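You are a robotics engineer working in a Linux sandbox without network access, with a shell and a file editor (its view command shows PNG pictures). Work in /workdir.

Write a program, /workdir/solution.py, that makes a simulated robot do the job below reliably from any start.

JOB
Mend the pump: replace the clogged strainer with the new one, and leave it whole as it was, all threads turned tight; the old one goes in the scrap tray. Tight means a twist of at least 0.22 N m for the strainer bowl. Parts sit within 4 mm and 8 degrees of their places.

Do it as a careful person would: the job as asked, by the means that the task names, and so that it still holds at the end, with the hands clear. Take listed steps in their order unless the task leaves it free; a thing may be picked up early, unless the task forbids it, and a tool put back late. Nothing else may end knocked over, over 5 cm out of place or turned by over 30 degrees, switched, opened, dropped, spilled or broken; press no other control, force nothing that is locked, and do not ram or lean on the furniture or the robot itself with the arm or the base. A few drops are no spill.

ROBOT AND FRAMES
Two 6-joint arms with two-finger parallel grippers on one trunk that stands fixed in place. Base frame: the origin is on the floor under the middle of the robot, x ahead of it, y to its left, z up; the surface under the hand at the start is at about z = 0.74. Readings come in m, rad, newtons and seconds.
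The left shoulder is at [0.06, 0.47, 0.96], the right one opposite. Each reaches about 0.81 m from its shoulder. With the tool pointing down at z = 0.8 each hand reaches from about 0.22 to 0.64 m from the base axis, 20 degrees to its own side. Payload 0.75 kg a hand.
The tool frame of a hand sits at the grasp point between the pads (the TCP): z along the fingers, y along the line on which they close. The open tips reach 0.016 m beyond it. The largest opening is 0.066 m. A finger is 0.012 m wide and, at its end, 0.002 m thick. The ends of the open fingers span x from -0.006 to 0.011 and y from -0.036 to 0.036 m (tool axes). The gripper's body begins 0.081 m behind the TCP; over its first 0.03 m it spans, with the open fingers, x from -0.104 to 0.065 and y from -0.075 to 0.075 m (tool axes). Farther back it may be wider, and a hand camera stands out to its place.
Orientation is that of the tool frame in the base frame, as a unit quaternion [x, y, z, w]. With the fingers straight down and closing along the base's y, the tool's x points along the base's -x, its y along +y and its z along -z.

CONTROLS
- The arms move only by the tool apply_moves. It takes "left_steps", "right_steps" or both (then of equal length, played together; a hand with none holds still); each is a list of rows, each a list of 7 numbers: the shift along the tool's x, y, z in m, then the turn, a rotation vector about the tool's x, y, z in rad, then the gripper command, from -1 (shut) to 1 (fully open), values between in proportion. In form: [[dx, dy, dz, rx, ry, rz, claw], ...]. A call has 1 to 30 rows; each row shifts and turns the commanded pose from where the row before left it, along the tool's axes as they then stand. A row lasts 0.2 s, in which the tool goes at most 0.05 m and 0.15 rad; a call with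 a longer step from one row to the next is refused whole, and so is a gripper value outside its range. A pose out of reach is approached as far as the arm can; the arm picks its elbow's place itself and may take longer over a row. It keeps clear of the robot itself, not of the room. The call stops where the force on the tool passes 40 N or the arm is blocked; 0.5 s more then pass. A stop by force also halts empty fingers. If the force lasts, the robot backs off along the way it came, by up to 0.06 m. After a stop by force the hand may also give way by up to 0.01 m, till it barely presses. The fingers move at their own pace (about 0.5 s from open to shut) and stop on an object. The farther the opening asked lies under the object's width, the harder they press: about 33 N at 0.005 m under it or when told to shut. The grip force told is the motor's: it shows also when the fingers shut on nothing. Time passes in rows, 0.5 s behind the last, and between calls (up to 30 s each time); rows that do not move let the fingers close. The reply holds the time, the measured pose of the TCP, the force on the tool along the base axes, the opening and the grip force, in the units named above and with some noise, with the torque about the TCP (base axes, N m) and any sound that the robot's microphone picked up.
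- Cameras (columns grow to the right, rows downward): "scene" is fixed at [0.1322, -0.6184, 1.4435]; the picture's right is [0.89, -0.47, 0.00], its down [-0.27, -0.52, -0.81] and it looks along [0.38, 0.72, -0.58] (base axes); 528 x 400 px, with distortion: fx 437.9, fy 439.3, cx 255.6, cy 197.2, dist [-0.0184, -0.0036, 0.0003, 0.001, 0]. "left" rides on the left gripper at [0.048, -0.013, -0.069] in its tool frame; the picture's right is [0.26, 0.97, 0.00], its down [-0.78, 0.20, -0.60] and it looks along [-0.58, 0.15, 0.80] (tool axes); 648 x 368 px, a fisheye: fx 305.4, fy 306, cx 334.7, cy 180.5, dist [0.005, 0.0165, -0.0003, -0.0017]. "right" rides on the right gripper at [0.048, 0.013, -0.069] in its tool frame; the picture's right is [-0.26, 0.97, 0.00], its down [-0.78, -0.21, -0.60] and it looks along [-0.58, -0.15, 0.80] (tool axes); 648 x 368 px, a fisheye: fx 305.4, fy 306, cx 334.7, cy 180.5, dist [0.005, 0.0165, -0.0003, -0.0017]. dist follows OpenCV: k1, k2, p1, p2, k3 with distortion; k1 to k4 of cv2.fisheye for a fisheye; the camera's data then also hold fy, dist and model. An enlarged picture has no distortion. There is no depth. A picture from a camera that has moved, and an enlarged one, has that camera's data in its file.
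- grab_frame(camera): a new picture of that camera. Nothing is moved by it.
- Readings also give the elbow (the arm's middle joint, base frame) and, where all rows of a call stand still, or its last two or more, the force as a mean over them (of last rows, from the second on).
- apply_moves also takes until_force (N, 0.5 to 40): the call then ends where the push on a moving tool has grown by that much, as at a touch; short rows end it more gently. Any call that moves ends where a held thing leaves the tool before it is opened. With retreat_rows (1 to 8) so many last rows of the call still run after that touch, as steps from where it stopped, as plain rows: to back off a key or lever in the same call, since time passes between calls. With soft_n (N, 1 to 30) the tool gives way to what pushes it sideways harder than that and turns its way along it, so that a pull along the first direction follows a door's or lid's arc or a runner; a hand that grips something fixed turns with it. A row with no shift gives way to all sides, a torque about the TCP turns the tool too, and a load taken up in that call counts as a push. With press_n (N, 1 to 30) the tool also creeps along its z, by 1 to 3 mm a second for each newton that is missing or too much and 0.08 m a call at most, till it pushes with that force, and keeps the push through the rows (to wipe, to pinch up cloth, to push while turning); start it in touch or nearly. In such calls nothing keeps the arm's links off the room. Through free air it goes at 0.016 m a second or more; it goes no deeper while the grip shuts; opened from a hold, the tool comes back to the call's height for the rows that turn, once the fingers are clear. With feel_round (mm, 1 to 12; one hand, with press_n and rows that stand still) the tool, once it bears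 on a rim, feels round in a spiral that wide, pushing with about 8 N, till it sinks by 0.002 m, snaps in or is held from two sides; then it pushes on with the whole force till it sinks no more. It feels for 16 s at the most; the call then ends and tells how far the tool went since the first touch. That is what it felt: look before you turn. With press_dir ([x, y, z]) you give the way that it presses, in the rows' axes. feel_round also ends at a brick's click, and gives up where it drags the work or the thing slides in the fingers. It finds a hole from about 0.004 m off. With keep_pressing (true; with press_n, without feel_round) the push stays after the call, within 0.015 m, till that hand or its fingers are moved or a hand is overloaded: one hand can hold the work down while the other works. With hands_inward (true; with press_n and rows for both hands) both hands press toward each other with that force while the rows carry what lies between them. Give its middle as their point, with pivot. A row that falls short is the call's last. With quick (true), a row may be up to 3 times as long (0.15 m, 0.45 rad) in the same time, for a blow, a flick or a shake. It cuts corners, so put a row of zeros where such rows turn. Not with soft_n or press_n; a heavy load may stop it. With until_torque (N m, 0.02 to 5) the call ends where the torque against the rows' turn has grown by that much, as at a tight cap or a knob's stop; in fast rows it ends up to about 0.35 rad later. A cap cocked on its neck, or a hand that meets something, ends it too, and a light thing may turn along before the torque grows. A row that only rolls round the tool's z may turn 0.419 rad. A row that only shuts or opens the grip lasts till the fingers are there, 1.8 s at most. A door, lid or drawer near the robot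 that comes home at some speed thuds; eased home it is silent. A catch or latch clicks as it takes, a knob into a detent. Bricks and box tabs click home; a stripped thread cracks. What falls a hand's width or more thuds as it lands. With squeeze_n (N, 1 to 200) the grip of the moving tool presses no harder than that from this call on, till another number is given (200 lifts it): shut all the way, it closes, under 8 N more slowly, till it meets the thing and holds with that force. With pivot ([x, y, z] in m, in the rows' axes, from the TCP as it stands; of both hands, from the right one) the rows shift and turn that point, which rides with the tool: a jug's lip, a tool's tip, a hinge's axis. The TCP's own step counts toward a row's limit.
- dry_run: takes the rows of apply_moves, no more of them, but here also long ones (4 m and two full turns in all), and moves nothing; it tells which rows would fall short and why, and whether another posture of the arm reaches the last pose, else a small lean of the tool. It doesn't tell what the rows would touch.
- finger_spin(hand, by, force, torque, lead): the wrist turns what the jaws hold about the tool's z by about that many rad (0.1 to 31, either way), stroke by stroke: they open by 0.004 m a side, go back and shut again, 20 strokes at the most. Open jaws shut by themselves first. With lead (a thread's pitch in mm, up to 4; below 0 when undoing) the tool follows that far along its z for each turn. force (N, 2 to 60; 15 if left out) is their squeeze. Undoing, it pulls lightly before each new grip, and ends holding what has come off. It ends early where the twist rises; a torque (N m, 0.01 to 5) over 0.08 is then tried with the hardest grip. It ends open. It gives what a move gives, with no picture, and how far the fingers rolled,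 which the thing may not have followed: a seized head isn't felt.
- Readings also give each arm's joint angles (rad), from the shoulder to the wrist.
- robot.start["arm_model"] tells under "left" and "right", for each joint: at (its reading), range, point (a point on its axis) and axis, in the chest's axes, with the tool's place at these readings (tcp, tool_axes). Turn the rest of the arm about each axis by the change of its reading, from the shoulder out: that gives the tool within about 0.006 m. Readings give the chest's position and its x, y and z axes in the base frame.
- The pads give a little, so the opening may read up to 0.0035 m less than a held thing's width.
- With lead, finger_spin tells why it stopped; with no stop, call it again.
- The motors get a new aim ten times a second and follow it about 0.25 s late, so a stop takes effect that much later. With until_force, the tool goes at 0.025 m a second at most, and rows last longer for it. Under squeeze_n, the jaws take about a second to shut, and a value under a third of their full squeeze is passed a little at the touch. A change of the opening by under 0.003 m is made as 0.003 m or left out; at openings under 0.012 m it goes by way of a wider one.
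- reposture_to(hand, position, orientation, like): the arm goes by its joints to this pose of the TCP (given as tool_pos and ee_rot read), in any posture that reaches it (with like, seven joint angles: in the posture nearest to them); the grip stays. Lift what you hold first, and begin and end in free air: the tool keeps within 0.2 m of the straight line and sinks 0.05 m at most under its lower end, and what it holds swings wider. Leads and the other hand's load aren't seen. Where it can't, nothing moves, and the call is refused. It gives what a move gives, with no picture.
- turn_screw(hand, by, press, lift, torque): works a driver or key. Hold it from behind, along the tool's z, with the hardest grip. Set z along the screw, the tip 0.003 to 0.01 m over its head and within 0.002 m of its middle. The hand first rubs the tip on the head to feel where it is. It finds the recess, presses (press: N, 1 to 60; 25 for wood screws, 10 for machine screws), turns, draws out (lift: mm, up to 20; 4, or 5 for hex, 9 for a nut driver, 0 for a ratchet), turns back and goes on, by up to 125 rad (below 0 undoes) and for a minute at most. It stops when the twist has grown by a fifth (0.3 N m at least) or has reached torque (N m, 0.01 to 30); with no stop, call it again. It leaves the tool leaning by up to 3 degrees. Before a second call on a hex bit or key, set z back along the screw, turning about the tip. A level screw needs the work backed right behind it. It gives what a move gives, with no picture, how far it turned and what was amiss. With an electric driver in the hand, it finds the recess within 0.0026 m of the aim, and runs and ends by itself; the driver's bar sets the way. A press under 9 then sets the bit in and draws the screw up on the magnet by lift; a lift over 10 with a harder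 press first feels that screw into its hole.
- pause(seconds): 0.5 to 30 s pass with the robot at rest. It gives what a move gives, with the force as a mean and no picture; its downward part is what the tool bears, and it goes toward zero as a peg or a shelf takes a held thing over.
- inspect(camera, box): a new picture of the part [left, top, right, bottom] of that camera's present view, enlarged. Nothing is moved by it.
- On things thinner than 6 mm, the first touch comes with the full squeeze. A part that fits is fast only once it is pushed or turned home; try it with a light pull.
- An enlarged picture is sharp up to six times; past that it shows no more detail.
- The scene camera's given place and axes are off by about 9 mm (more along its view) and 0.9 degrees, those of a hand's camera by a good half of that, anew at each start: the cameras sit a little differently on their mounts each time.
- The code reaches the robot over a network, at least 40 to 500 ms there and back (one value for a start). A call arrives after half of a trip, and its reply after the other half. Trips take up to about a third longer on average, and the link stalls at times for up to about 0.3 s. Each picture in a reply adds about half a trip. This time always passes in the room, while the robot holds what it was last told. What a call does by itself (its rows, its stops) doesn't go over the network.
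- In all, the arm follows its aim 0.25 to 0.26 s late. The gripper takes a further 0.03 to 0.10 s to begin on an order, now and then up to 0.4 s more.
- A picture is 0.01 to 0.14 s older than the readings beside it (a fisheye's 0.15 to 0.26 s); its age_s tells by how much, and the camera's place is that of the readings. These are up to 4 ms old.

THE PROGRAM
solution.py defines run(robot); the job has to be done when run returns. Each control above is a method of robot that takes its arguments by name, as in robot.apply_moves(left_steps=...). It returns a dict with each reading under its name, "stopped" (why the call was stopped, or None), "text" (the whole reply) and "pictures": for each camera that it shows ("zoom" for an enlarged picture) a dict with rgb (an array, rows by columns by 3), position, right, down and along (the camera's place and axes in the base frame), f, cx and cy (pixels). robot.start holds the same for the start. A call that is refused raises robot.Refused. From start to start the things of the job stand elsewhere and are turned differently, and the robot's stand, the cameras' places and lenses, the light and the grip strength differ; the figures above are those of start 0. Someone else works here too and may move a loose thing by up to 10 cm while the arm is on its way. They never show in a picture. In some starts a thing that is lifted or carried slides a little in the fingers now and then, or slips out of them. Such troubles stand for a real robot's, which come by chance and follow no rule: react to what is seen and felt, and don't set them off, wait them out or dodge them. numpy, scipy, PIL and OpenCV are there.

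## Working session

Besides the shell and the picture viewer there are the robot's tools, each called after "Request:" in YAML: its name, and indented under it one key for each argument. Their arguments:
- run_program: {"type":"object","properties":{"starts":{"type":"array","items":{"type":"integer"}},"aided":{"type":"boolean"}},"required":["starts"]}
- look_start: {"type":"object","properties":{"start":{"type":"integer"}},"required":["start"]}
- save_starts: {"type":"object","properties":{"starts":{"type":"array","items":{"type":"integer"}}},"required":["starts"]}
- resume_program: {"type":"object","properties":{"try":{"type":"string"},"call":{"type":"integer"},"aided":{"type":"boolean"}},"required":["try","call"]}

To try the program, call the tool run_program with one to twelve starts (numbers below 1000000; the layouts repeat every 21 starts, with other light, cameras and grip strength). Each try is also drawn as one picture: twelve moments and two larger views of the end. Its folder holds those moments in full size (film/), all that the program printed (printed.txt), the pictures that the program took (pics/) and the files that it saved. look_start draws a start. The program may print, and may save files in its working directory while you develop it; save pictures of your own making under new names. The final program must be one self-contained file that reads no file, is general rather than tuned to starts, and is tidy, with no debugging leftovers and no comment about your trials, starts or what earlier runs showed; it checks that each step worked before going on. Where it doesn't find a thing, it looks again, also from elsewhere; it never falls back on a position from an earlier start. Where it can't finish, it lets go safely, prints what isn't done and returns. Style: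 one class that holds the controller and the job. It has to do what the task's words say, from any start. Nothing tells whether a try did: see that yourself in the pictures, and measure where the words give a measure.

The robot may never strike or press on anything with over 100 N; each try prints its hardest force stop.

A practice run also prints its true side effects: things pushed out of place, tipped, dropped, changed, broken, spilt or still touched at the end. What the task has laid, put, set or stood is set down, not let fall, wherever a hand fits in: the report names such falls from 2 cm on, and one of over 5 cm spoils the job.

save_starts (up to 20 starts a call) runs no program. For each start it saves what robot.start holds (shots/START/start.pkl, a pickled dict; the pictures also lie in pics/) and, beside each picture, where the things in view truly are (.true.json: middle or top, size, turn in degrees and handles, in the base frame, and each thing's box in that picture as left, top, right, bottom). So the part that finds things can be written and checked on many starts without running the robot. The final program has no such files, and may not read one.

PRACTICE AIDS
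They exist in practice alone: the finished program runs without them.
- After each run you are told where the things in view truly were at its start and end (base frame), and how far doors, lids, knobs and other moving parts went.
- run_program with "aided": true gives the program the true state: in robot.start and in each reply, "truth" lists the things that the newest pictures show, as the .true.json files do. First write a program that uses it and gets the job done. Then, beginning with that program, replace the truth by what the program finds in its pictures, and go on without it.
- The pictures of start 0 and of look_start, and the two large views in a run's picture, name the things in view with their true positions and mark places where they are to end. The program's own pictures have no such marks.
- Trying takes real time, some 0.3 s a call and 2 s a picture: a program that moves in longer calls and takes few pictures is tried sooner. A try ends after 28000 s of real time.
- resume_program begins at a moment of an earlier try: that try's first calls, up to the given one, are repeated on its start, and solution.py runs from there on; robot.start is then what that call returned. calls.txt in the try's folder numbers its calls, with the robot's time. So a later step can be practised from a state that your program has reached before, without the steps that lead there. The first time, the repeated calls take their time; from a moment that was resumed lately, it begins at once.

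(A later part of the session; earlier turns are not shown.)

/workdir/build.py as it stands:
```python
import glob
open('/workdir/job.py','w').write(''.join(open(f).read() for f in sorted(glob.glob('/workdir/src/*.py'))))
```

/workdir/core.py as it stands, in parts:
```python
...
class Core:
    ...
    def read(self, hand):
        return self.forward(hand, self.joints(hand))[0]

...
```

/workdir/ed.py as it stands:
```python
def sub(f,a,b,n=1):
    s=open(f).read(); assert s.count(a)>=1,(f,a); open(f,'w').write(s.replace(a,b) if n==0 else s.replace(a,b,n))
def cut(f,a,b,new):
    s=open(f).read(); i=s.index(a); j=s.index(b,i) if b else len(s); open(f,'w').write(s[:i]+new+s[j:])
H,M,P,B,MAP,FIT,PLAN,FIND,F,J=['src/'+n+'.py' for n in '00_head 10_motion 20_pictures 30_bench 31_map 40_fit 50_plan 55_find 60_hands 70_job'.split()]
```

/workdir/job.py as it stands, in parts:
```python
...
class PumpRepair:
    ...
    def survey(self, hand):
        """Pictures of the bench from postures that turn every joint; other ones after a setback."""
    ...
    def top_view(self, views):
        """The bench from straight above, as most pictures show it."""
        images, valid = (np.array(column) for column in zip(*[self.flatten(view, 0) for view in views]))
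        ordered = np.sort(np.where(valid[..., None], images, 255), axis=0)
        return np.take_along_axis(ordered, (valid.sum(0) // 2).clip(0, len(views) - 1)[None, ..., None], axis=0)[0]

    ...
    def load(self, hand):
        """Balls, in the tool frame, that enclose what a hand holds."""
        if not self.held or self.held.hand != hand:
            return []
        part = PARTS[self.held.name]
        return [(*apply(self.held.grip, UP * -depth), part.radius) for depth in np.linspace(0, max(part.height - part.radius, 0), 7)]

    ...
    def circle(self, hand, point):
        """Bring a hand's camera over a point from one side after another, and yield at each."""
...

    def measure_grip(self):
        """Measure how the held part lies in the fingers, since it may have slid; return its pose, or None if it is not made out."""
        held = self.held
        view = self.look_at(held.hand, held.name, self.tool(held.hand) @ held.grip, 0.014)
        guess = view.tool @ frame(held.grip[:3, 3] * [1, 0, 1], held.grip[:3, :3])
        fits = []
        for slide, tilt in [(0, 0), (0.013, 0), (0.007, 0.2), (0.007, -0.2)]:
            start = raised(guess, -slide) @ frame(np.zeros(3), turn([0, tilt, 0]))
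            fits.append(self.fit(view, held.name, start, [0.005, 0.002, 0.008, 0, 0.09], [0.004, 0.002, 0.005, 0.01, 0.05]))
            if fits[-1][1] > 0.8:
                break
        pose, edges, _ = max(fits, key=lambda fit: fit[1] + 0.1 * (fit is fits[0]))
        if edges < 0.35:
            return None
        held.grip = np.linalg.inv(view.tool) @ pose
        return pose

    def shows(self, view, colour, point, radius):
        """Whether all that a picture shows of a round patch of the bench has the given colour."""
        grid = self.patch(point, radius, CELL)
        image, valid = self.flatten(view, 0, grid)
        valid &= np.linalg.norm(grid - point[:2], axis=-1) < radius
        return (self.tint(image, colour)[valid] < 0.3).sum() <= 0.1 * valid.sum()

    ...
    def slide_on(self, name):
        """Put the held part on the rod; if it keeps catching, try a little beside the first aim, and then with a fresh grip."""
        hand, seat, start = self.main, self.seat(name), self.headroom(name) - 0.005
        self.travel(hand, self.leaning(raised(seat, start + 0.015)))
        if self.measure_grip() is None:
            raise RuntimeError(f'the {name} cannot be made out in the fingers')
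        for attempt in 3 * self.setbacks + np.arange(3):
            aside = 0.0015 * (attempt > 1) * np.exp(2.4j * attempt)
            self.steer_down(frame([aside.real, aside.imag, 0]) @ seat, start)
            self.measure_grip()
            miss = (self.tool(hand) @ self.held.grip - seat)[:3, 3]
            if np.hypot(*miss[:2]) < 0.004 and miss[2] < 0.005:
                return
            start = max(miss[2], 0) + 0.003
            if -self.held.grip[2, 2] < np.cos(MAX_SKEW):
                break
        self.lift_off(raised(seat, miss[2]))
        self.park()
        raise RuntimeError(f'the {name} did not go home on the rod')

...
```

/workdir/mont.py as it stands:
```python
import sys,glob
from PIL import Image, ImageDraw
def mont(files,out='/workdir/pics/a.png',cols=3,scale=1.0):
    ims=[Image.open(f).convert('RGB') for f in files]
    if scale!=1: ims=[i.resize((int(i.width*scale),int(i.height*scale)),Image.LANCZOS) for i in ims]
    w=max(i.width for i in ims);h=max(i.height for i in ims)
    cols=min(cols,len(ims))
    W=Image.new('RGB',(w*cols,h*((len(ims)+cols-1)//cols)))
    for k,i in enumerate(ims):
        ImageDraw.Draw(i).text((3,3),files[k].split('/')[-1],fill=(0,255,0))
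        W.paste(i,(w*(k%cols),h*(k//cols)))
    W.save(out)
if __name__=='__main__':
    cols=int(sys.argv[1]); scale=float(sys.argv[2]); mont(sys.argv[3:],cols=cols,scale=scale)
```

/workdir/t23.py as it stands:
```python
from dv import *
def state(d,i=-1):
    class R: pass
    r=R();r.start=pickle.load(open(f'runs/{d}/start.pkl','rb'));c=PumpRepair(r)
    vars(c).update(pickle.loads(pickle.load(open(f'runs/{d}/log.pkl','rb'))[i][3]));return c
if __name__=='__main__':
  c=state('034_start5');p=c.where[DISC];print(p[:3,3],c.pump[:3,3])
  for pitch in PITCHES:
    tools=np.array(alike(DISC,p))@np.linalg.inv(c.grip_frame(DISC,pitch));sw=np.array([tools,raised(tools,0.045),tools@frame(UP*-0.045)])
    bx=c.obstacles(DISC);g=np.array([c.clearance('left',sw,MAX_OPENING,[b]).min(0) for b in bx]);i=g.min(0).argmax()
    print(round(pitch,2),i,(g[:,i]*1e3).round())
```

```bash
cd /workdir && for s in 13 34; do grep -B4 -A12 "left the tool" runs/054_start$s/log.txt | cut -c1-130 | grep -v "^    tw"; echo; done; grep -B22 -A12 "did not go home" runs/054_start31/log.txt | cut -c1-140;  grep -B4 -A8 "is not where" runs/054_start27/log.txt | cut -c1-130; for f in runs/054*/log.txt; do echo -n "$(grep -c feet $f) "; done
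```

```text
    top new strainer [510.  38. 810.] 0.84 n=24
[86] t=220 set_aside bowl
    fit#0 bowl q=0.91 c=0.97 d=[ 0.4  0.5 -0.7] [ 0. -0.] true[ 0.5  0.3 -0.7] tilt 0
  !! call 144 t=405.3 apply_moves stopped in row 11 (left hand): the held thing left the tool; the commanded pose is now the measu
Setback: the bowl slipped out of the fingers.
[145] t=406 recover 
[146] t=407 locate bowl
    top bowl [420.53 299.28 933.  ] 0.74 n=2
    top bowl [417.53 297.28 941.  ] 0.60 n=2
[152] t=420 set_aside bowl
    fit#1 bowl q=0.87 c=0.97 d=[-0.1  0.1  0.2] [-0. -0.] true[ 0.5  0.3 -0.5] tilt 0
[160] t=442 put [0.384, 0.44, 0.869] bench
    fit#2 bowl q=0.94 c=0.97 d=[ 0.2  0.5 -0.9] [0.  0.2] true[-0.3 -0.2 -1.2] tilt 0
    fit#3 bowl q=0.75 c=0.97 d=[ 2.4 -0.8 -0.1] [-0. -0.] true[ 0.4 -0.  -0.8] tilt 0
[172] t=464 set_aside spring

    top new strainer [510.  38. 810.] 0.79 n=24
[89] t=226 set_aside bowl
    fit#0 bowl q=0.89 c=0.97 d=[ 1.2  1.  -1.7] [-0.  0.] true[-0.5  0.4 -1.7] tilt 0
  !! call 146 t=405.7 apply_moves stopped in row 10 (left hand): the held thing left the tool; the commanded pose is now the measu
Setback: the bowl slipped out of the fingers.
[147] t=406 recover 
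[148] t=408 locate bowl
    top bowl [418.54 299.42 933.  ] 0.75 n=2
    top bowl [414.54 297.42 941.  ] 0.61 n=2
[154] t=420 set_aside bowl
    fit#1 bowl q=0.86 c=0.97 d=[-0.4 -0.2 -0. ] [ 0. -0.] true[-0.9  0.3 -1.7] tilt 0
[161] t=440 put [0.384, 0.44, 0.869] bench
    fit#2 bowl q=1.00 c=0.94 d=[-0.3  0.5 -1.2] [-0.2  0.1] true[-2.4 -0.3 -2.4] tilt 0
    fit#3 bowl q=0.80 c=0.96 d=[ 0.1  0.1 -0.5] [ 0. -0.] true[-3.  -0.8 -2.2] tilt 0
[173] t=460 set_aside spring

[241] t=648 locate new strainer left
    top new strainer [277. 183. 810.] 0.92 n=1
[245] t=662 pick new strainer Hold(hand='left', pitch=0.0, at_foot=False)
    fit#15 new strainer q=0.94 c=0.97 d=[ 1.5 -0.8  1. ] [-0. -0.] true[-2.3 -0.2  1. ] tilt 0
[253] t=681 slide_on new strainer
    fit#16 new strainer q=0.93 c=0.94 d=[-0.7  0.4 -0.2] [-0.2 -0. ] true[-2.2  0.8  0.1] tilt 1
    feet 0.6,-0.3 1.8,-1.3 0.3,-0.1 -0.9,0.2 -0.6,0.6 -0.8,0.1 -0.6,0.5 -0.0,0.0 0.7,-0.6 -0.1,0.5 0.9,-0.3 0.7,-0.7
    fit#17 new strainer q=0.42 c=0.67 d=[-0.8 -0.2 -0.3] [ 0.1 -0. ] true[-2.7  0.3  0.4] tilt 0
    fit#18 new strainer q=0.47 c=0.70 d=[2.3 1.3 3.5] [ 0.3 -0.1] true[ 0.6 -0.5 -8.7] tilt 0
    fit#19 new strainer q=0.63 c=0.47 d=[5.3 1.4 4.5] [-3.7 -0. ] true[ 3.6 -2.8 -2.9] tilt 0
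    fit#20 new strainer q=0.27 c=0.77 d=[1.4 0.7 1.7] [ 0.6 -0. ] true[-0.8 -0.2 -4.3] tilt 0
      move err [ 4.01 -0.76  1.67] F=[0.7, 1.8, -3.7]
      move err [ 5.16 -1.54  5.57] F=[8.8, -3.1, 1.5]
      move err [ 5.25 -1.64  4.97] F=[-1.2, 4.5, -1.3]
    feet 3.5,-1.3 3.8,-1.1 3.9,-1.7
    fit#21 new strainer q=0.48 c=0.67 d=[-3.7  1.4 -1.9] [ 1.4 -0.2] true[-1.7  1.2 -4.6] tilt 1
    fit#22 new strainer q=0.44 c=0.54 d=[0.1 1.8 2.7] [-0.9 -0.1] true[  1.5  -0.6 -12.9] tilt 1
    fit#23 new strainer q=0.60 c=0.41 d=[4.  0.7 4.8] [-2.1 -0. ] true[ 4.5 -4.5 -5.6] tilt 1
    fit#24 new strainer q=0.09 c=0.58 d=[0.8 1.6 1.3] [-0.7 -0.1] true[ 1.7 -1.1 -8.2] tilt 1
[278] t=735 put [0.256, 0.168, 0.81] bench
    fit#25 new strainer q=0.95 c=0.93 d=[-5.1  0.4  5. ] [-0.5 -0.3] true[-3.8 -0.   0.5] tilt 1
    fit#26 new strainer q=0.93 c=0.97 d=[0.8 1.6 0.9] [-0. -0.] true[-4.2 -0.8  1.2] tilt 0
Setback: the new strainer did not go home on the rod.
[290] t=760 recover 
[292] t=764 refit new strainer
[292] t=764 locate new strainer left
    top new strainer [255.78 169.17 818.  ] 0.92 n=1
[296] t=776 pick new strainer Hold(hand='left', pitch=0.0, at_foot=False)
    fit#27 new strainer q=0.95 c=0.97 d=[ 0.2  2.8 -6.7] [-0. -0.] true[-3.9 -0.6  1.3] tilt 0
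[307] t=802 slide_on new strainer
    fit#28 new strainer q=0.91 c=0.93 d=[-2.9  0.4 -0. ] [-0.4  0. ] true[-2.1  1.2  0.2] tilt 0
      move err [-0.32 -3.02  2.46] F=[-2.1, -0.5, -0.5]
    feet -0.1,-0.3 0.8,-0.9 -1.3,0.7 -1.1,-0.8 -0.4,-0.3 0.2,-1.2 0.2,-0.9 -0.1,-0.2 0.3,-0.6 0.1,-0.8 0.2,-0.9 0.8,-1.4
    fit#29 new strainer q=0.44 c=0.50 d=[-1.6 -1.  -1.4] [0.2 0. ] true[-3.4 -0.2 -1. ] tilt 0
    fit#30 new strainer q=0.63 c=0.48 d=[2.3 1.4 2.4] [ 0.3 -0.2] true[  1.1  -0.7 -10.2] tilt 0
[305] t=773 locate sealing disc left
    top sealing disc [352.13 488.14 752.  ] 0.77 n=1
[309] t=786 pick sealing disc Hold(hand='left', pitch=0.0, at_foot=False)
    fit#25 sealing disc q=0.03 c=0.00 d=[11.  -9.   1.1] [-0. -0.] true[-38.4 -26.6   1.1] tilt 0
Setback: the sealing disc is not where it should be.
[312] t=794 recover 
[314] t=797 locate sealing disc
    top sealing disc [411.13 510.14 752.  ] 0.72 n=2
[320] t=809 refit sealing disc
[320] t=809 locate sealing disc left
    top sealing disc [411.13 509.14 752.  ] 0.78 n=1
[323] t=815 pick sealing disc Hold(hand='left', pitch=0.0, at_foot=False)
    fit#26 sealing disc q=0.98 c=0.97 d=[ 1.9 -0.2 -1.1] [-0. -0.] true[ 8.   0.9 -1.1] tilt 0
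5 4 4 4 4 4 4 6 5 4 4 4 
```

```bash
cd /workdir && python3 mont.py 4 1.2 runs/054_start31/fit{16,17,19,29}.jpg runs/047_start9/fit{23,24}.jpg runs/054_start31/fit3[34].jpg; grep -h -A1 "feet" runs/054*/log.txt | grep "fit#" | awk '{for(i=1;i<=NF;i++) if($i ~ /^q=/) printf "%s:%s ", $2, substr($i,3)}'; grep -A9 "fit#28" runs/054_start31/log.txt | cut -c1-120 | tail -6
```

```text
new:0.98 sealing:1.00 spring:0.95 bowl:0.98 bowl:0.96 new:0.88 sealing:1.00 spring:0.72 bowl:0.94 new:0.69 sealing:0.98 spring:0.93 bowl:0.96 new:0.92 sealing:0.93 spring:0.84 bowl:0.93 new:0.69 sealing:0.97 spring:0.93 bowl:0.95 new:0.82 sealing:0.98 spring:0.89 bowl:0.97 new:0.67 sealing:1.00 spring:0.82 bowl:0.96 new:0.42 new:0.48 new:0.44 sealing:0.98 spring:0.80 bowl:0.94 new:0.84 sealing:0.94 spring:0.77 bowl:0.87 bowl:0.87 new:0.78 sealing:0.97 spring:0.97 bowl:0.99 new:0.93 sealing:0.93 spring:1.00 bowl:0.98 new:0.92 sealing:0.97 spring:0.89 bowl:0.95     fit#30 new strainer q=0.63 c=0.48 d=[2.3 1.4 2.4] [ 0.3 -0.2] true[  1.1  -0.7 -10.2] tilt 0
    fit#31 new strainer q=0.47 c=0.47 d=[ 2.7 -0.9 -0.8] [-2.8  0. ] true[-0.2 -2.7 -7.8] tilt 0
    fit#32 new strainer q=0.16 c=0.51 d=[1.1 0.5 1.4] [ 0.5 -0. ] true[-0.6 -0.5 -4.9] tilt 0
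    fit#33 new strainer q=0.96 c=0.95 d=[0.3 0.6 0.2] [-0.  0.] true[-1.1 -0.1  0.4] tilt 0
[329] t=847 refit sealing disc
[329] t=847 locate sealing disc left
```

View /workdir/pics/a.png

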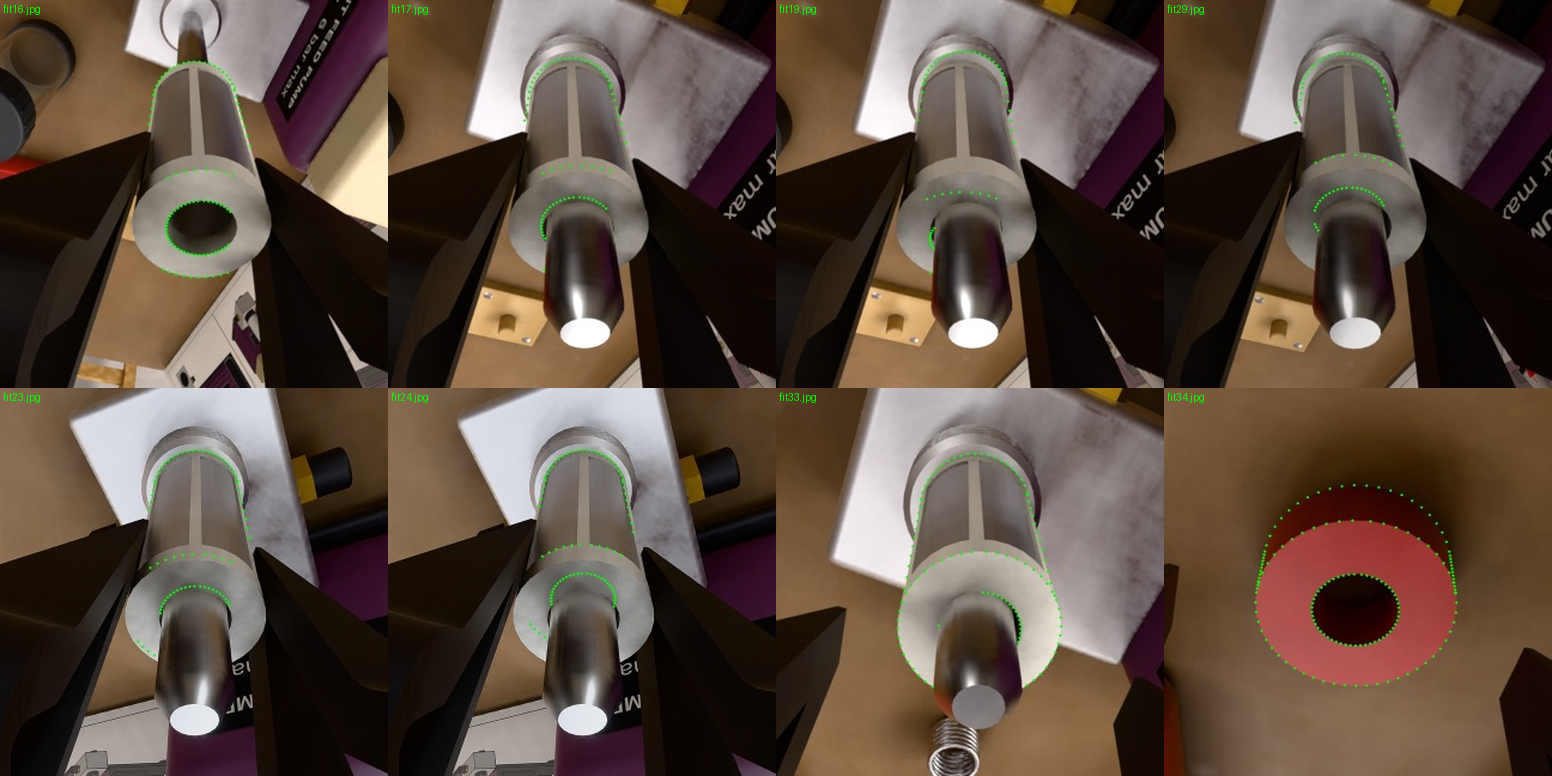

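```bash
cd /workdir && cat > e3.py <<'E'
from ed import *
sub(FIND,"def measure_grip(self):","def measure_grip(self, least=0.35):")
sub(FIND,"        if edges < 0.35:\n            return None","        if edges < least:\n            return None")
sub(FIND,'''since it may have slid; return its pose, or None if it is not made out."""''','''since it may have slid; return its pose, or None if too little of its outline shows."""''')
sub(F,"""@ seat, start)
            self.measure_grip()
""","""@ seat, start)
            self.measure_grip(least=0.75)
""")
E
python3 e3.py; python3 build.py; for s in 13 32; do sed -n '/slide_on bowl/,/tighten/p' runs/054_start$s/log.txt | cut -c1-170; done; cat > t36.py <<'E'
import glob,re,sys,numpy as np
for nm in ['new strainer','sealing disc','spring','bowl']:
    a=[]
    for f in glob.glob(sys.argv[1]+'/log.txt'):
        L=open(f).read().split('\n');cur=None
        for l in L:
            if 'slide_on' in l: cur=l.split('slide_on ')[1].strip()
            if l.startswith('    feet') and cur==nm: a+=[np.hypot(*map(float,x.split(','))) for x in l.split()[2:]]
    print(nm,len(a),np.percentile(a,[50,90,97,100]).round(1))
E
python3 t36.py 'runs/054*'
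```

```text
[360] t=852 slide_on bowl
    fit#29 bowl q=0.92 c=0.97 d=[ 0.2  0.1 -0.4] [0.6 0.1] true[ 1.   0.  -1.1] tilt 0
      move err [ 4.21 -2.35  6.68] F=[0.7, -0.2, 6.1]
      move err [ 3.64 -2.08  7.12] F=[3.3, -1.7, 9.0]
      lag 6.1
    feet 1.0,0.4 -0.9,-0.0 0.1,-0.5 0.4,-0.7 0.1,0.3 0.3,0.1 -0.9,0.3 0.3,-0.9 0.4,1.8 0.2,0.6 0.5,-0.6 1.0,-0.2 5.7,-3.5
    fit#30 bowl q=0.98 c=0.97 d=[0.6 0.4 0.2] [2.1 0. ] true[ 0.8  0.3 -1.1] tilt 0
    feet 2.5,-1.2 0.2,0.8 1.1,-0.8
    fit#31 bowl q=0.96 c=0.97 d=[ 0.4  0.5 -0.1] [0.8 0.1] true[ 0.7  0.3 -1. ] tilt 0
    fit#32 bowl q=0.85 c=0.97 d=[-0.8  0.2  0.2] [-0.  0.] true[ 1.4  1.  -0.8] tilt 0
[393] t=916 tighten bowl
[345] t=801 slide_on bowl
    fit#31 bowl q=0.41 c=0.58 d=[ 0.2 -0.2 -0.6] [3.5 0.2] true[-6.1 -1.2 22.3] tilt 2
    fit#32 bowl q=0.75 c=0.96 d=[-2.6  0.3 -6.1] [-0.3 -0.5] true[-8.1 -3.   3.7] tilt 2
    fit#33 bowl q=0.46 c=0.75 d=[ 3.1 -0.7 -0.9] [-5.4  0.2] true[-4.1  0.8 14.5] tilt 2
    fit#34 bowl q=0.50 c=0.81 d=[-3.6  1.3 -4.7] [4.2 0.1] true[-8.9 -2.5 10.6] tilt 2
      move err [-0.74  0.41  6.24] F=[4.4, 8.3, 9.9]
      move err [-0.58  0.63  7.97] F=[4.8, 7.0, 8.6]
      lag 7.0
    feet 0.2,0.8 -0.7,-0.6 -0.8,0.4 0.4,0.4 0.6,0.7 -0.2,-0.3 -0.7,-0.3 -0.7,-0.2 0.2,1.0 -1.2,-0.9 -1.1,-0.8 0.0,0.7 0.9,2.7
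    fit#35 bowl q=0.87 c=0.95 d=[ 0.3 -0.4 -4.3] [0.2 1. ] true[-8.2 -1.2  0.3] tilt 0
    feet -1.9,0.3 -0.2,0.8 0.8,1.5
    fit#36 bowl q=0.87 c=0.96 d=[-0.  -0.3 -0. ] [0.  0.5] true[-7.8 -1.3  0.7] tilt 0
    fit#37 bowl q=0.81 c=0.97 d=[0.1 2.  1. ] [-0. -0.] true[-6.   0.1  1.2] tilt 0
[378] t=861 tighten bowl
new strainer 145 [0.7 1.5 2.  4.3]
sealing disc 60 [0.7 1.3 1.8 2.2]
spring 48 [1.  1.9 2.5 2.6]
bowl 148 [0.9 1.7 1.9 6.7]
```

```bash
cd /workdir && cat > e3.py <<'E'
from ed import *
sub(FIND,"[(0, 0), (0.013, 0), (0.007, 0.2), (0.007, -0.2)]","[(0, 0), (0.012, 0), (0.024, 0), (0.007, 0.2), (0.007, -0.2)]")
E
python3 e3.py; python3 build.py
```

```text
(no output)
```

Request:
run_program:
  starts: [35,36,37,38,39,40,42,43,44,45,52,49]
  aided: true

```text
start 35: the program ran to its end; ended at 1160 s after 474 calls; force stops 0; side effects: none; picture: runs/055_start35/film.png
truly, at the start (base frame, m): new strainer middle [0.347, 0.026, 0.775], turned 44.0 degrees; sealing disc middle [0.47, 0.15, 0.885], turned -90.0 degrees; strainer bowl middle [0.47, 0.15, 0.86], turned -90.0 degrees; clogged strainer middle [0.47, 0.15, 0.844], turned -90.0 degrees; scrap top [0.492, -0.194, 0.744], turned -67.0 degrees; scrap tray middle [0.492, -0.194, 0.755], turned -67.0 degrees
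truly, at the end (base frame, m): new strainer middle [0.47, 0.149, 0.844], turned 67.0 degrees; sealing disc middle [0.471, 0.149, 0.885], turned 9.0 degrees; strainer bowl middle [0.47, 0.15, 0.86], turned -25.0 degrees; clogged strainer middle [0.487, -0.184, 0.779], turned -153.0 degrees; scrap top [0.492, -0.194, 0.744], turned -67.0 degrees
Setback: the sealing disc is not where it should be.
The bowl is tight with 0.52 N m and stands 0.8 mm over its seat.
END []

start 36: the program ran to its end; ended at 1218 s after 498 calls; force stops 0; side effects: none; picture: runs/055_start36/film.png
truly, at the start (base frame, m): new strainer middle [0.573, -0.126, 0.775], turned -29.0 degrees; sealing disc middle [0.47, 0.15, 0.885], turned -90.0 degrees; strainer bowl middle [0.47, 0.15, 0.86], turned -90.0 degrees; clogged strainer middle [0.47, 0.15, 0.844], turned -90.0 degrees; scrap top [0.378, -0.168, 0.744], turned -55.0 degrees; scrap tray middle [0.378, -0.168, 0.755], turned -55.0 degrees; paint feed pump middle [0.547, 0.265, 0.835], turned -90.0 degrees
truly, at the end (base frame, m): new strainer middle [0.469, 0.149, 0.844], turned 6.0 degrees; sealing disc middle [0.471, 0.149, 0.885], turned -89.0 degrees; strainer bowl middle [0.47, 0.15, 0.86], turned -27.0 degrees; clogged strainer middle [0.383, -0.175, 0.779], turned -131.0 degrees; scrap top [0.378, -0.168, 0.744], turned -55.0 degrees
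The bowl is tight with 0.47 N m and stands -0.4 mm over its seat.
END []

start 37: the program ran to its end; ended at 1243 s after 478 calls; force stops 0; side effects: none; picture: runs/055_start37/film.png
truly, at the start (base frame, m): new strainer middle [0.54, 0.097, 0.775], turned -144.0 degrees; sealing disc middle [0.42, 0.2, 0.885], turned -90.0 degrees; strainer bowl middle [0.42, 0.2, 0.86], turned -90.0 degrees; clogged strainer middle [0.42, 0.2, 0.844], turned -90.0 degrees; scrap top [0.338, -0.158, 0.744], turned -111.0 degrees; scrap tray middle [0.338, -0.158, 0.755], turned -111.0 degrees; paint feed pump middle [0.497, 0.315, 0.835], turned -90.0 degrees
truly, at the end (base frame, m): new strainer middle [0.42, 0.2, 0.844], turned -111.0 degrees; sealing disc middle [0.42, 0.2, 0.885], turned -88.0 degrees; strainer bowl middle [0.42, 0.2, 0.86], turned -18.0 degrees; clogged strainer middle [0.338, -0.159, 0.779], turned -121.0 degrees; scrap top [0.338, -0.158, 0.744], turned -111.0 degrees; paint feed pump middle [0.497, 0.315, 0.835], turned -90.0 degrees
The bowl is tight with 0.44 N m and stands -0.5 mm over its seat.
END []

start 38: the program ran to its end; ended at 1182 s after 492 calls; force stops 0; side effects: none; picture: runs/055_start38/film.png
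truly, at the start (base frame, m): new strainer middle [0.477, 0.028, 0.775], turned 127.0 degrees; sealing disc middle [0.438, 0.156, 0.885], turned -45.0 degrees; spring middle [0.438, 0.156, 0.903], turned -45.0 degrees; strainer bowl middle [0.438, 0.156, 0.86], turned -45.0 degrees; clogged strainer middle [0.438, 0.156, 0.844], turned -45.0 degrees; scrap top [0.625, -0.144, 0.744], turned -75.0 degrees; paint feed pump middle [0.412, 0.291, 0.835], turned -45.0 degrees
truly, at the end (base frame, m): new strainer middle [0.438, 0.156, 0.844], turned 68.0 degrees; sealing disc middle [0.438, 0.155, 0.885], turned -48.0 degrees; spring middle [0.437, 0.155, 0.903], turned -49.0 degrees; strainer bowl middle [0.438, 0.156, 0.86], turned 1.0 degrees; clogged strainer middle [0.623, -0.162, 0.779], turned -156.0 degrees; scrap top [0.625, -0.144, 0.744], turned -75.0 degrees; paint feed pump middle [0.411, 0.291, 0.835], turned -45.0 degrees
The bowl is tight with 0.42 N m and stands -0.1 mm over its seat.
END []

start 39: the program ran to its end; ended at 1201 s after 499 calls; force stops 0; side effects: none; picture: runs/055_start39/film.png
truly, at the start (base frame, m): new strainer middle [0.495, 0.013, 0.775], turned 131.0 degrees; sealing disc middle [0.47, 0.15, 0.885], turned -90.0 degrees; strainer bowl middle [0.47, 0.15, 0.86], turned -90.0 degrees; clogged strainer middle [0.47, 0.15, 0.844], turned -90.0 degrees; scrap top [0.522, -0.173, 0.744], turned -85.0 degrees; paint feed pump middle [0.547, 0.265, 0.835], turned -90.0 degrees; scrap tray middle [0.522, -0.173, 0.755], turned -85.0 degrees
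truly, at the end (base frame, m): new strainer middle [0.47, 0.15, 0.844], turned 161.0 degrees; sealing disc middle [0.471, 0.149, 0.885], turned -85.0 degrees; strainer bowl middle [0.47, 0.15, 0.86], turned -51.0 degrees; clogged strainer middle [0.516, -0.158, 0.779], turned -139.0 degrees; scrap top [0.522, -0.173, 0.744], turned -85.0 degrees
The bowl is tight with 0.42 N m and stands 0.2 mm over its seat.
END []

start 40: the program ran to its end; ended at 1268 s after 454 calls; force stops 0; side effects: none; picture: runs/055_start40/film.png
truly, at the start (base frame, m): new strainer middle [0.332, 0.069, 0.775], turned 169.0 degrees; sealing disc middle [0.42, 0.1, 0.885], turned -90.0 degrees; strainer bowl middle [0.42, 0.1, 0.86], turned -90.0 degrees; clogged strainer middle [0.42, 0.1, 0.844], turned -90.0 degrees; scrap top [0.498, -0.266, 0.744], turned -87.0 degrees; paint feed pump middle [0.497, 0.215, 0.835], turned -90.0 degrees; scrap tray middle [0.498, -0.266, 0.755], turned -87.0 degrees
truly, at the end (base frame, m): new strainer middle [0.42, 0.099, 0.844], turned 153.0 degrees; sealing disc middle [0.421, 0.1, 0.885], turned -88.0 degrees; strainer bowl middle [0.42, 0.1, 0.86], turned -19.0 degrees; clogged strainer middle [0.497, -0.272, 0.779], turned -144.0 degrees; scrap top [0.498, -0.266, 0.744], turned -87.0 degrees
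The bowl is tight with 0.42 N m and stands 0.5 mm over its seat.
END []

start 42: the program ran to its end; ended at 1127 s after 476 calls; force stops 0; side effects: none; picture: runs/055_start42/film.png
truly, at the start (base frame, m): new strainer middle [0.527, -0.08, 0.783], turned -52.0 degrees; sealing disc middle [0.47, 0.15, 0.885], turned -90.0 degrees; strainer bowl middle [0.47, 0.15, 0.86], turned -90.0 degrees; clogged strainer middle [0.47, 0.15, 0.844], turned -90.0 degrees; scrap top [0.48, -0.222, 0.744], turned -99.0 degrees; scrap tray middle [0.48, -0.222, 0.755], turned -99.0 degrees
truly, at the end (base frame, m): new strainer middle [0.471, 0.15, 0.844], turned -21.0 degrees; strainer bowl middle [0.47, 0.15, 0.86], turned -21.0 degrees; clogged strainer middle [0.48, -0.224, 0.779], turned -140.0 degrees; scrap top [0.48, -0.222, 0.744], turned -99.0 degrees
The bowl is tight with 0.46 N m and stands -0.3 mm over its seat.
END []

start 43: the program ran to its end; ended at 1242 s after 503 calls; force stops 1, the hardest at 51 N; side effects: none; picture: runs/055_start43/film.png
truly, at the start (base frame, m): new strainer middle [0.355, -0.013, 0.775], turned -108.0 degrees; sealing disc middle [0.42, 0.2, 0.885], turned -90.0 degrees; strainer bowl middle [0.42, 0.2, 0.86], turned -90.0 degrees; clogged strainer middle [0.42, 0.2, 0.844], turned -90.0 degrees; scrap top [0.369, -0.157, 0.744], turned -69.0 degrees; scrap tray middle [0.369, -0.157, 0.755], turned -69.0 degrees; paint feed pump middle [0.497, 0.315, 0.835], turned -90.0 degrees
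truly, at the end (base frame, m): new strainer middle [0.42, 0.2, 0.844], turned -82.0 degrees; strainer bowl middle [0.42, 0.2, 0.86], turned -19.0 degrees; clogged strainer middle [0.372, -0.17, 0.779], turned -132.0 degrees; scrap top [0.369, -0.157, 0.744], turned -69.0 degrees; paint feed pump middle [0.497, 0.315, 0.835], turned -90.0 degrees
Setback: the spring is not where it should be.
  !! call 335 t=842.4 apply_moves stopped in row 10 (left hand): the force on the tool passed its limit at 51 N (the readings are from after the stop); the commanded poseSetback: the left hand was stopped: stopped in row 10 (left hand): the force on the tool passed its limit at 51 N (the readings are from after the stop); the commanded poThe bowl is tight with 0.44 N m and stands 0.8 mm over its seat.
END []

start 44: the program ran to its end; ended at 1279 s after 486 calls; force stops 0; side effects: none; picture: runs/055_start44/film.png
truly, at the start (base frame, m): new strainer middle [0.315, 0.12, 0.775], turned -172.0 degrees; sealing disc middle [0.47, 0.15, 0.885], turned -90.0 degrees; strainer bowl middle [0.47, 0.15, 0.86], turned -90.0 degrees; clogged strainer middle [0.47, 0.15, 0.844], turned -90.0 degrees; scrap top [0.411, -0.146, 0.744], turned -57.0 degrees; scrap tray middle [0.411, -0.146, 0.755], turned -57.0 degrees; paint feed pump middle [0.547, 0.265, 0.835], turned -90.0 degrees
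truly, at the end (base frame, m): new strainer middle [0.47, 0.151, 0.844], turned -160.0 degrees; sealing disc middle [0.47, 0.15, 0.885], turned -50.0 degrees; strainer bowl middle [0.47, 0.15, 0.86], turned -73.0 degrees; clogged strainer middle [0.409, -0.143, 0.779], turned -130.0 degrees; scrap top [0.411, -0.146, 0.744], turned -57.0 degrees
  !! call 367 t=970.8 apply_moves stopped in row 9 (left hand): the held thing left the tool; the commanded pose is now the measured one
Setback: the bowl slipped out of the fingers.
The bowl is tight with 0.44 N m and stands -0.4 mm over its seat.
END []

start 45: the program ran to its end; ended at 1212 s after 482 calls; force stops 0; side effects: none; picture: runs/055_start45/film.png
truly, at the start (base frame, m): new strainer middle [0.422, -0.003, 0.775], turned 84.0 degrees; sealing disc middle [0.42, 0.1, 0.885], turned -90.0 degrees; strainer bowl middle [0.42, 0.1, 0.86], turned -90.0 degrees; clogged strainer middle [0.42, 0.1, 0.844], turned -90.0 degrees; scrap top [0.464, -0.26, 0.744], turned -114.0 degrees; paint feed pump middle [0.497, 0.215, 0.835], turned -90.0 degrees; scrap tray middle [0.464, -0.26, 0.755], turned -114.0 degrees
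truly, at the end (base frame, m): new strainer middle [0.42, 0.101, 0.844], turned 37.0 degrees; sealing disc middle [0.421, 0.1, 0.885], turned -87.0 degrees; strainer bowl middle [0.42, 0.1, 0.86], turned -18.0 degrees; clogged strainer middle [0.458, -0.263, 0.779], turned -143.0 degrees; scrap top [0.464, -0.26, 0.744], turned -114.0 degrees
The bowl is tight with 0.43 N m and stands 0.2 mm over its seat.
END []

start 52: the program ran to its end; ended at 1129 s after 463 calls; force stops 0; side effects: none; picture: runs/055_start52/film.png
truly, at the start (base frame, m): new strainer middle [0.278, 0.182, 0.775], turned -89.0 degrees; sealing disc middle [0.368, 0.226, 0.885], turned -45.0 degrees; strainer bowl middle [0.368, 0.226, 0.86], turned -45.0 degrees; clogged strainer middle [0.368, 0.226, 0.844], turned -45.0 degrees; scrap top [0.485, 0.003, 0.744], turned -40.0 degrees; paint feed pump middle [0.341, 0.362, 0.835], turned -45.0 degrees
truly, at the end (base frame, m): new strainer middle [0.368, 0.226, 0.844], turned -37.0 degrees; sealing disc middle [0.368, 0.226, 0.885], turned -46.0 degrees; strainer bowl middle [0.368, 0.226, 0.86], turned 16.0 degrees; clogged strainer middle [0.475, 0.016, 0.779], turned -58.0 degrees; scrap top [0.485, 0.003, 0.744], turned -40.0 degrees; paint feed pump middle [0.341, 0.362, 0.835], turned -45.0 degrees
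The bowl is tight with 0.43 N m and stands 0.4 mm over its seat.
END []

start 49: the program ran to its end; ended at 559 s after 200 calls; force stops 0; side effects: fp seal is still touched; picture: runs/055_start49/film.png
truly, at the start (base frame, m): new strainer middle [0.286, 0.097, 0.775], turned 47.0 degrees; sealing disc middle [0.368, 0.156, 0.885], turned -45.0 degrees; strainer bowl middle [0.368, 0.156, 0.86], turned -45.0 degrees; clogged strainer middle [0.368, 0.156, 0.844], turned -45.0 degrees; scrap top [0.61, -0.087, 0.744], turned -71.0 degrees; paint feed pump middle [0.341, 0.291, 0.835], turned -45.0 degrees; pump leaflet middle [0.724, 0.122, 0.873], turned -43.0 degrees
truly, at the end (base frame, m): new strainer middle [0.286, 0.097, 0.775], turned 47.0 degrees; sealing disc middle [0.255, 0.469, 1.087], turned 1.0 degrees; spring middle [0.496, 0.121, 0.752], turned 0.0 degrees; strainer bowl middle [0.424, 0.057, 0.804], turned 31.0 degrees; clogged strainer middle [0.368, 0.156, 0.844], turned -45.0 degrees; scrap top [0.61, -0.087, 0.744], turned -71.0 degrees; paint feed pump middle [0.341, 0.291, 0.835], turned -45.0 degrees
Setback: there is no room for the sealing disc on the bench.
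Setback: there is no room for the sealing disc on the bench.
Setback: there is no room for the sealing disc on the bench.
Setback: there is no room for the sealing disc on the bench.
Setback: there is no room for the sealing disc on the bench.
Setback: there is no room for the sealing disc on the bench.
Setback: there is no room for the sealing disc on the bench.
Setback: there is no room for the sealing disc on the bench.
Setback: there is no room for the sealing disc on the bench.
Not done: set aside (sealing disc), scrap (old strainer), refit (new strainer), refit (sealing disc), refit (spring), refit (bowl), tighten (bowl), check scrap (old straiEND [('set_aside', 'sealing disc'), ('scrap', 'old strainer'), ('refit', 'new strainer'), ('refit', 'sealing disc'), ('refit', 'spring'), ('refit', 'bowl'), ('tighten', '
```

```bash
cd /workdir && grep -B16 -A10 "force on the tool passed" runs/055_start43/log.txt | cut -c1-150 | head -34; cut -c1-140 runs/055_start49/log.txt | head -22 | grep -v tw; cat > t37.py <<'E'
from t23 import *
ims=[]
for d in sys.argv[1:]:
    c=state(d)
    st,views,*_=pickle.load(open(f'runs/{d}/survey.pkl','rb'))
    for v in views: v.rgb=cv2.imdecode(v.rgb,1)
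    im=c.top_view(views).copy() if 0 else PumpRepair.top_view(c,views).copy()
    ov=im.copy();ov[~c.bare]=ov[~c.bare]//3;ov[c.tray]=(255,0,0)
    for n,p in c.where.items():
        u=((p[:2,3]-GRID[0,0])/CELL).astype(int);cv2.circle(ov,(int(u[1]),int(u[0])),int(PARTS[n].radius/CELL),(0,255,0),1)
    ims.append(np.hstack([im[::-1,::-1],ov[::-1,::-1]])[...,::-1])
cv2.imwrite('pics/a.png',np.vstack(ims))
E
python3 t37.py 055_start49 054_start28
```

```text
    fit#22 sealing disc q=0.97 c=0.63 d=[ 0.1  0.3 -0.1] [0.2 0. ] true[-1.9  0.3  0.4] tilt 0
    fit#23 sealing disc q=0.97 c=0.91 d=[ 0.3 -0.1 -0.2] [-0.  0.] true[-2.1  0.1  0.2] tilt 0
[309] t=773 refit spring
[309] t=773 locate spring left
    top spring [385.7  437.13 764.  ] 0.75 n=1
[313] t=784 pick spring Hold(hand='left', pitch=0.0, at_foot=False)
    fit#24 spring q=0.00 c=0.00 d=[ 6.9 -2.4  0.4] [-0.  0.] true[-54.9 -11.    0.4] tilt 0
Setback: the spring is not where it should be.
[317] t=795 recover 
[319] t=799 locate spring
    top spring [434.7  452.13 764.  ] 0.57 n=2
[326] t=815 refit spring
[326] t=815 locate spring left
    top spring [434.7  452.13 764.  ] 0.65 n=1
[329] t=820 pick spring Hold(hand='left', pitch=0.6, at_foot=False)
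    fit#25 spring q=0.61 c=0.43 d=[ 8.8  4.6 -7.6] [0. 0.] true[ 6.6 -3.3 -7.6] tilt 0
  !! call 335 t=842.4 apply_moves stopped in row 10 (left hand): the force on the tool passed its limit at 51 N (the readings are from after the stop)
Setback: the left hand was stopped: stopped in row 10 (left hand): the force on the tool passed its limit at 51 N (the readings are from after the sto
[336] t=843 recover 
[338] t=846 refit spring
[338] t=846 locate spring left
    top spring [435.7  453.13 764.  ] 0.65 n=1
[343] t=863 pick spring Hold(hand='left', pitch=0.6, at_foot=False)
    fit#26 spring q=0.62 c=0.46 d=[-1.6  1.  -0.6] [0. 0.] true[-3.2 -0.2 -0.6] tilt 0
[351] t=887 put [0.384, 0.44, 0.764] bench
    fit#27 spring q=0.76 c=0.68 d=[ 2.6  0.3 -0.9] [-1. -0.] true[-0.3 -1.4 -1.5] tilt 0
    fit#28 spring q=0.37 c=0.20 d=[ 2.2 -1.   6.5] [-0.4  0. ] true[-1.6 -1.9 -6. ] tilt 0
    fit#29 spring q=0.44 c=0.24 d=[2.6 0.7 6. ] [1.8 0. ] true[ -0.1  -1.1 -18.6] tilt 0
  cal left [-0.46  0.07 -0.34  1.1  -1.51  1.79] [ 46.5  -12.28 -70.29] [ 48.28 -13.43 -69.39]
  cal right [ 1.6   0.09  0.22 -3.7  -0.54 -1.04] [ 55.81  13.15 -72.83] [ 47.64  11.82 -69.38]
    pump [374. 154. 740.] 45 0.42
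    top new strainer [292.  96. 810.] 0.70 n=24
[88] t=231 set_aside bowl
    fit#0 bowl q=0.93 c=0.97 d=[0.1 1.7 0.5] [0. 0.] true[ 7.2 -0.9  0.5] tilt 0
      move err [ 0.46 -3.12 -1.74] F=[4.4, -6.7, -2.5]
[145] t=422 put [0.432, 0.056, 0.869] bench
    fit#1 bowl q=0.96 c=0.95 d=[-1.7  0.5  0.6] [-0.4  0.1] true[ 8.1 -0.5  0.9] tilt 0
    fit#2 bowl q=0.86 c=0.97 d=[-0.9  0.6  0.1] [-0. -0.] true[ 7.5 -0.   0.6] tilt 0
[157] t=444 set_aside spring
    fit#3 spring q=0.83 c=0.41 d=[-0.9 -0.6  1.2] [0. 0.] true[ 6.2 -0.7  1.7] tilt 0
[164] t=462 put [0.336, -0.008, 0.764] bench
    fit#4 spring q=0.69 c=0.46 d=[-1.  -0.8 -1.4] [-1.9  0. ] true[ 6.9 -1.2  0.7] tilt 0
    fit#5 spring q=0.73 c=0.37 d=[1.7 0.  7.1] [-1.1 -0. ] true[ 7.8 -4.  -2.8] tilt 0
    fit#6 spring q=0.74 c=0.23 d=[5.4 1.7 7.5] [-1.1 -0. ] true[  9.5  -7.7 -14.4] tilt 0
    fit#7 spring q=0.46 c=0.40 d=[-3.   0.3  6.1] [-2.6 -0. ] true[ 8.  -0.5  1.7] tilt 0
    fit#8 spring q=0.87 c=0.41 d=[-1.6  0.2  2.3] [-0.1 -0. ] true[ 7.9 -0.2 -2.9] tilt 0
[170] t=475 put [0.512, 0.12, 0.764] bench
    fit#9 spring q=0.73 c=0.03 d=[1.4 0.8 3.2] [ 0.9 -0. ] true[ 8.4  0.3 -1.6] tilt 11
    fit#10 spring q=0.88 c=0.39 d=[4.9 1.8 7. ] [ 1.2 -0. ] true[11.9  1.2 -9.8] tilt 11
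```

View /workdir/pics/a.png

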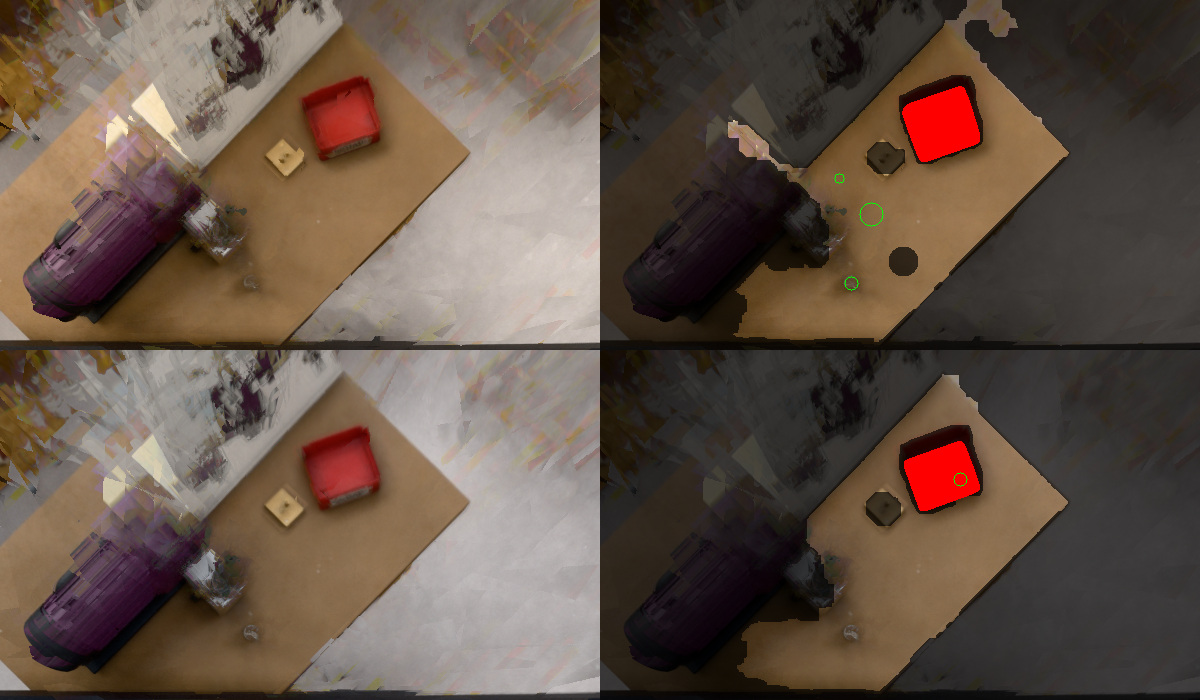

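```bash
cd /workdir && ls && ls src && wc -l src/*.py && cat build.py && cat ed.py
```

```text
__pycache__
box.py
build.py
cal3.pkl
cal4.pkl
core.py
data.py
dev.py
dev_all.py
dev_drop.py
dev_p.py
dev_r.py
dev_rand.py
dev_rod.py
devc.py
dims.py
dv.py
e1.py
e2.py
e3.py
ed.py
fr.py
fr2.py
fr3.py
job.py
job_042.py
kin.py
mont.py
off.py
ortho.py
pics
plot.py
runs
sc.py
sfm.py
shots
sm.sh
solution.py
src
src_bak1
src_bak2
src_bak3
start0
t1.py
t10.py
t11.py
t12.py
t13.py
t14.py
t15.py
t16.py
t17.py
t18.py
t19.py
t2.py
t20.py
t21.py
t22.py
t23.py
t24.py
t25.py
t26.py
t27.py
t28.py
t29.py
t3.py
t30.py
t31.py
t32.py
t33.py
t34.py
t35.py
t36.py
t37.py
t4.py
t5.py
t6.py
t7.py
t8.py
t9.py
viz.py
which
00_head.py
10_motion.py
20_pictures.py
30_bench.py
31_map.py
40_fit.py
41_lying.py
50_plan.py
55_find.py
60_hands.py
70_job.py
  175 src/00_head.py
  139 src/10_motion.py
  127 src/20_pictures.py
   45 src/30_bench.py
   92 src/31_map.py
   88 src/40_fit.py
   53 src/41_lying.py
  159 src/50_plan.py
  121 src/55_find.py
  250 src/60_hands.py
  148 src/70_job.py
 1397 total
import glob
open('/workdir/job.py','w').write(''.join(open(f).read() for f in sorted(glob.glob('/workdir/src/*.py'))))
def sub(f,a,b,n=1):
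    s=open(f).read(); assert s.count(a)>=1,(f,a); open(f,'w').write(s.replace(a,b) if n==0 else s.replace(a,b,n))
def cut(f,a,b,new):
    s=open(f).read(); i=s.index(a); j=s.index(b,i) if b else len(s); open(f,'w').write(s[:i]+new+s[j:])
H,M,P,B,MAP,FIT,PLAN,FIND,F,J=['src/'+n+'.py' for n in '00_head 10_motion 20_pictures 30_bench 31_map 40_fit 50_plan 55_find 60_hands 70_job'.split()]
```

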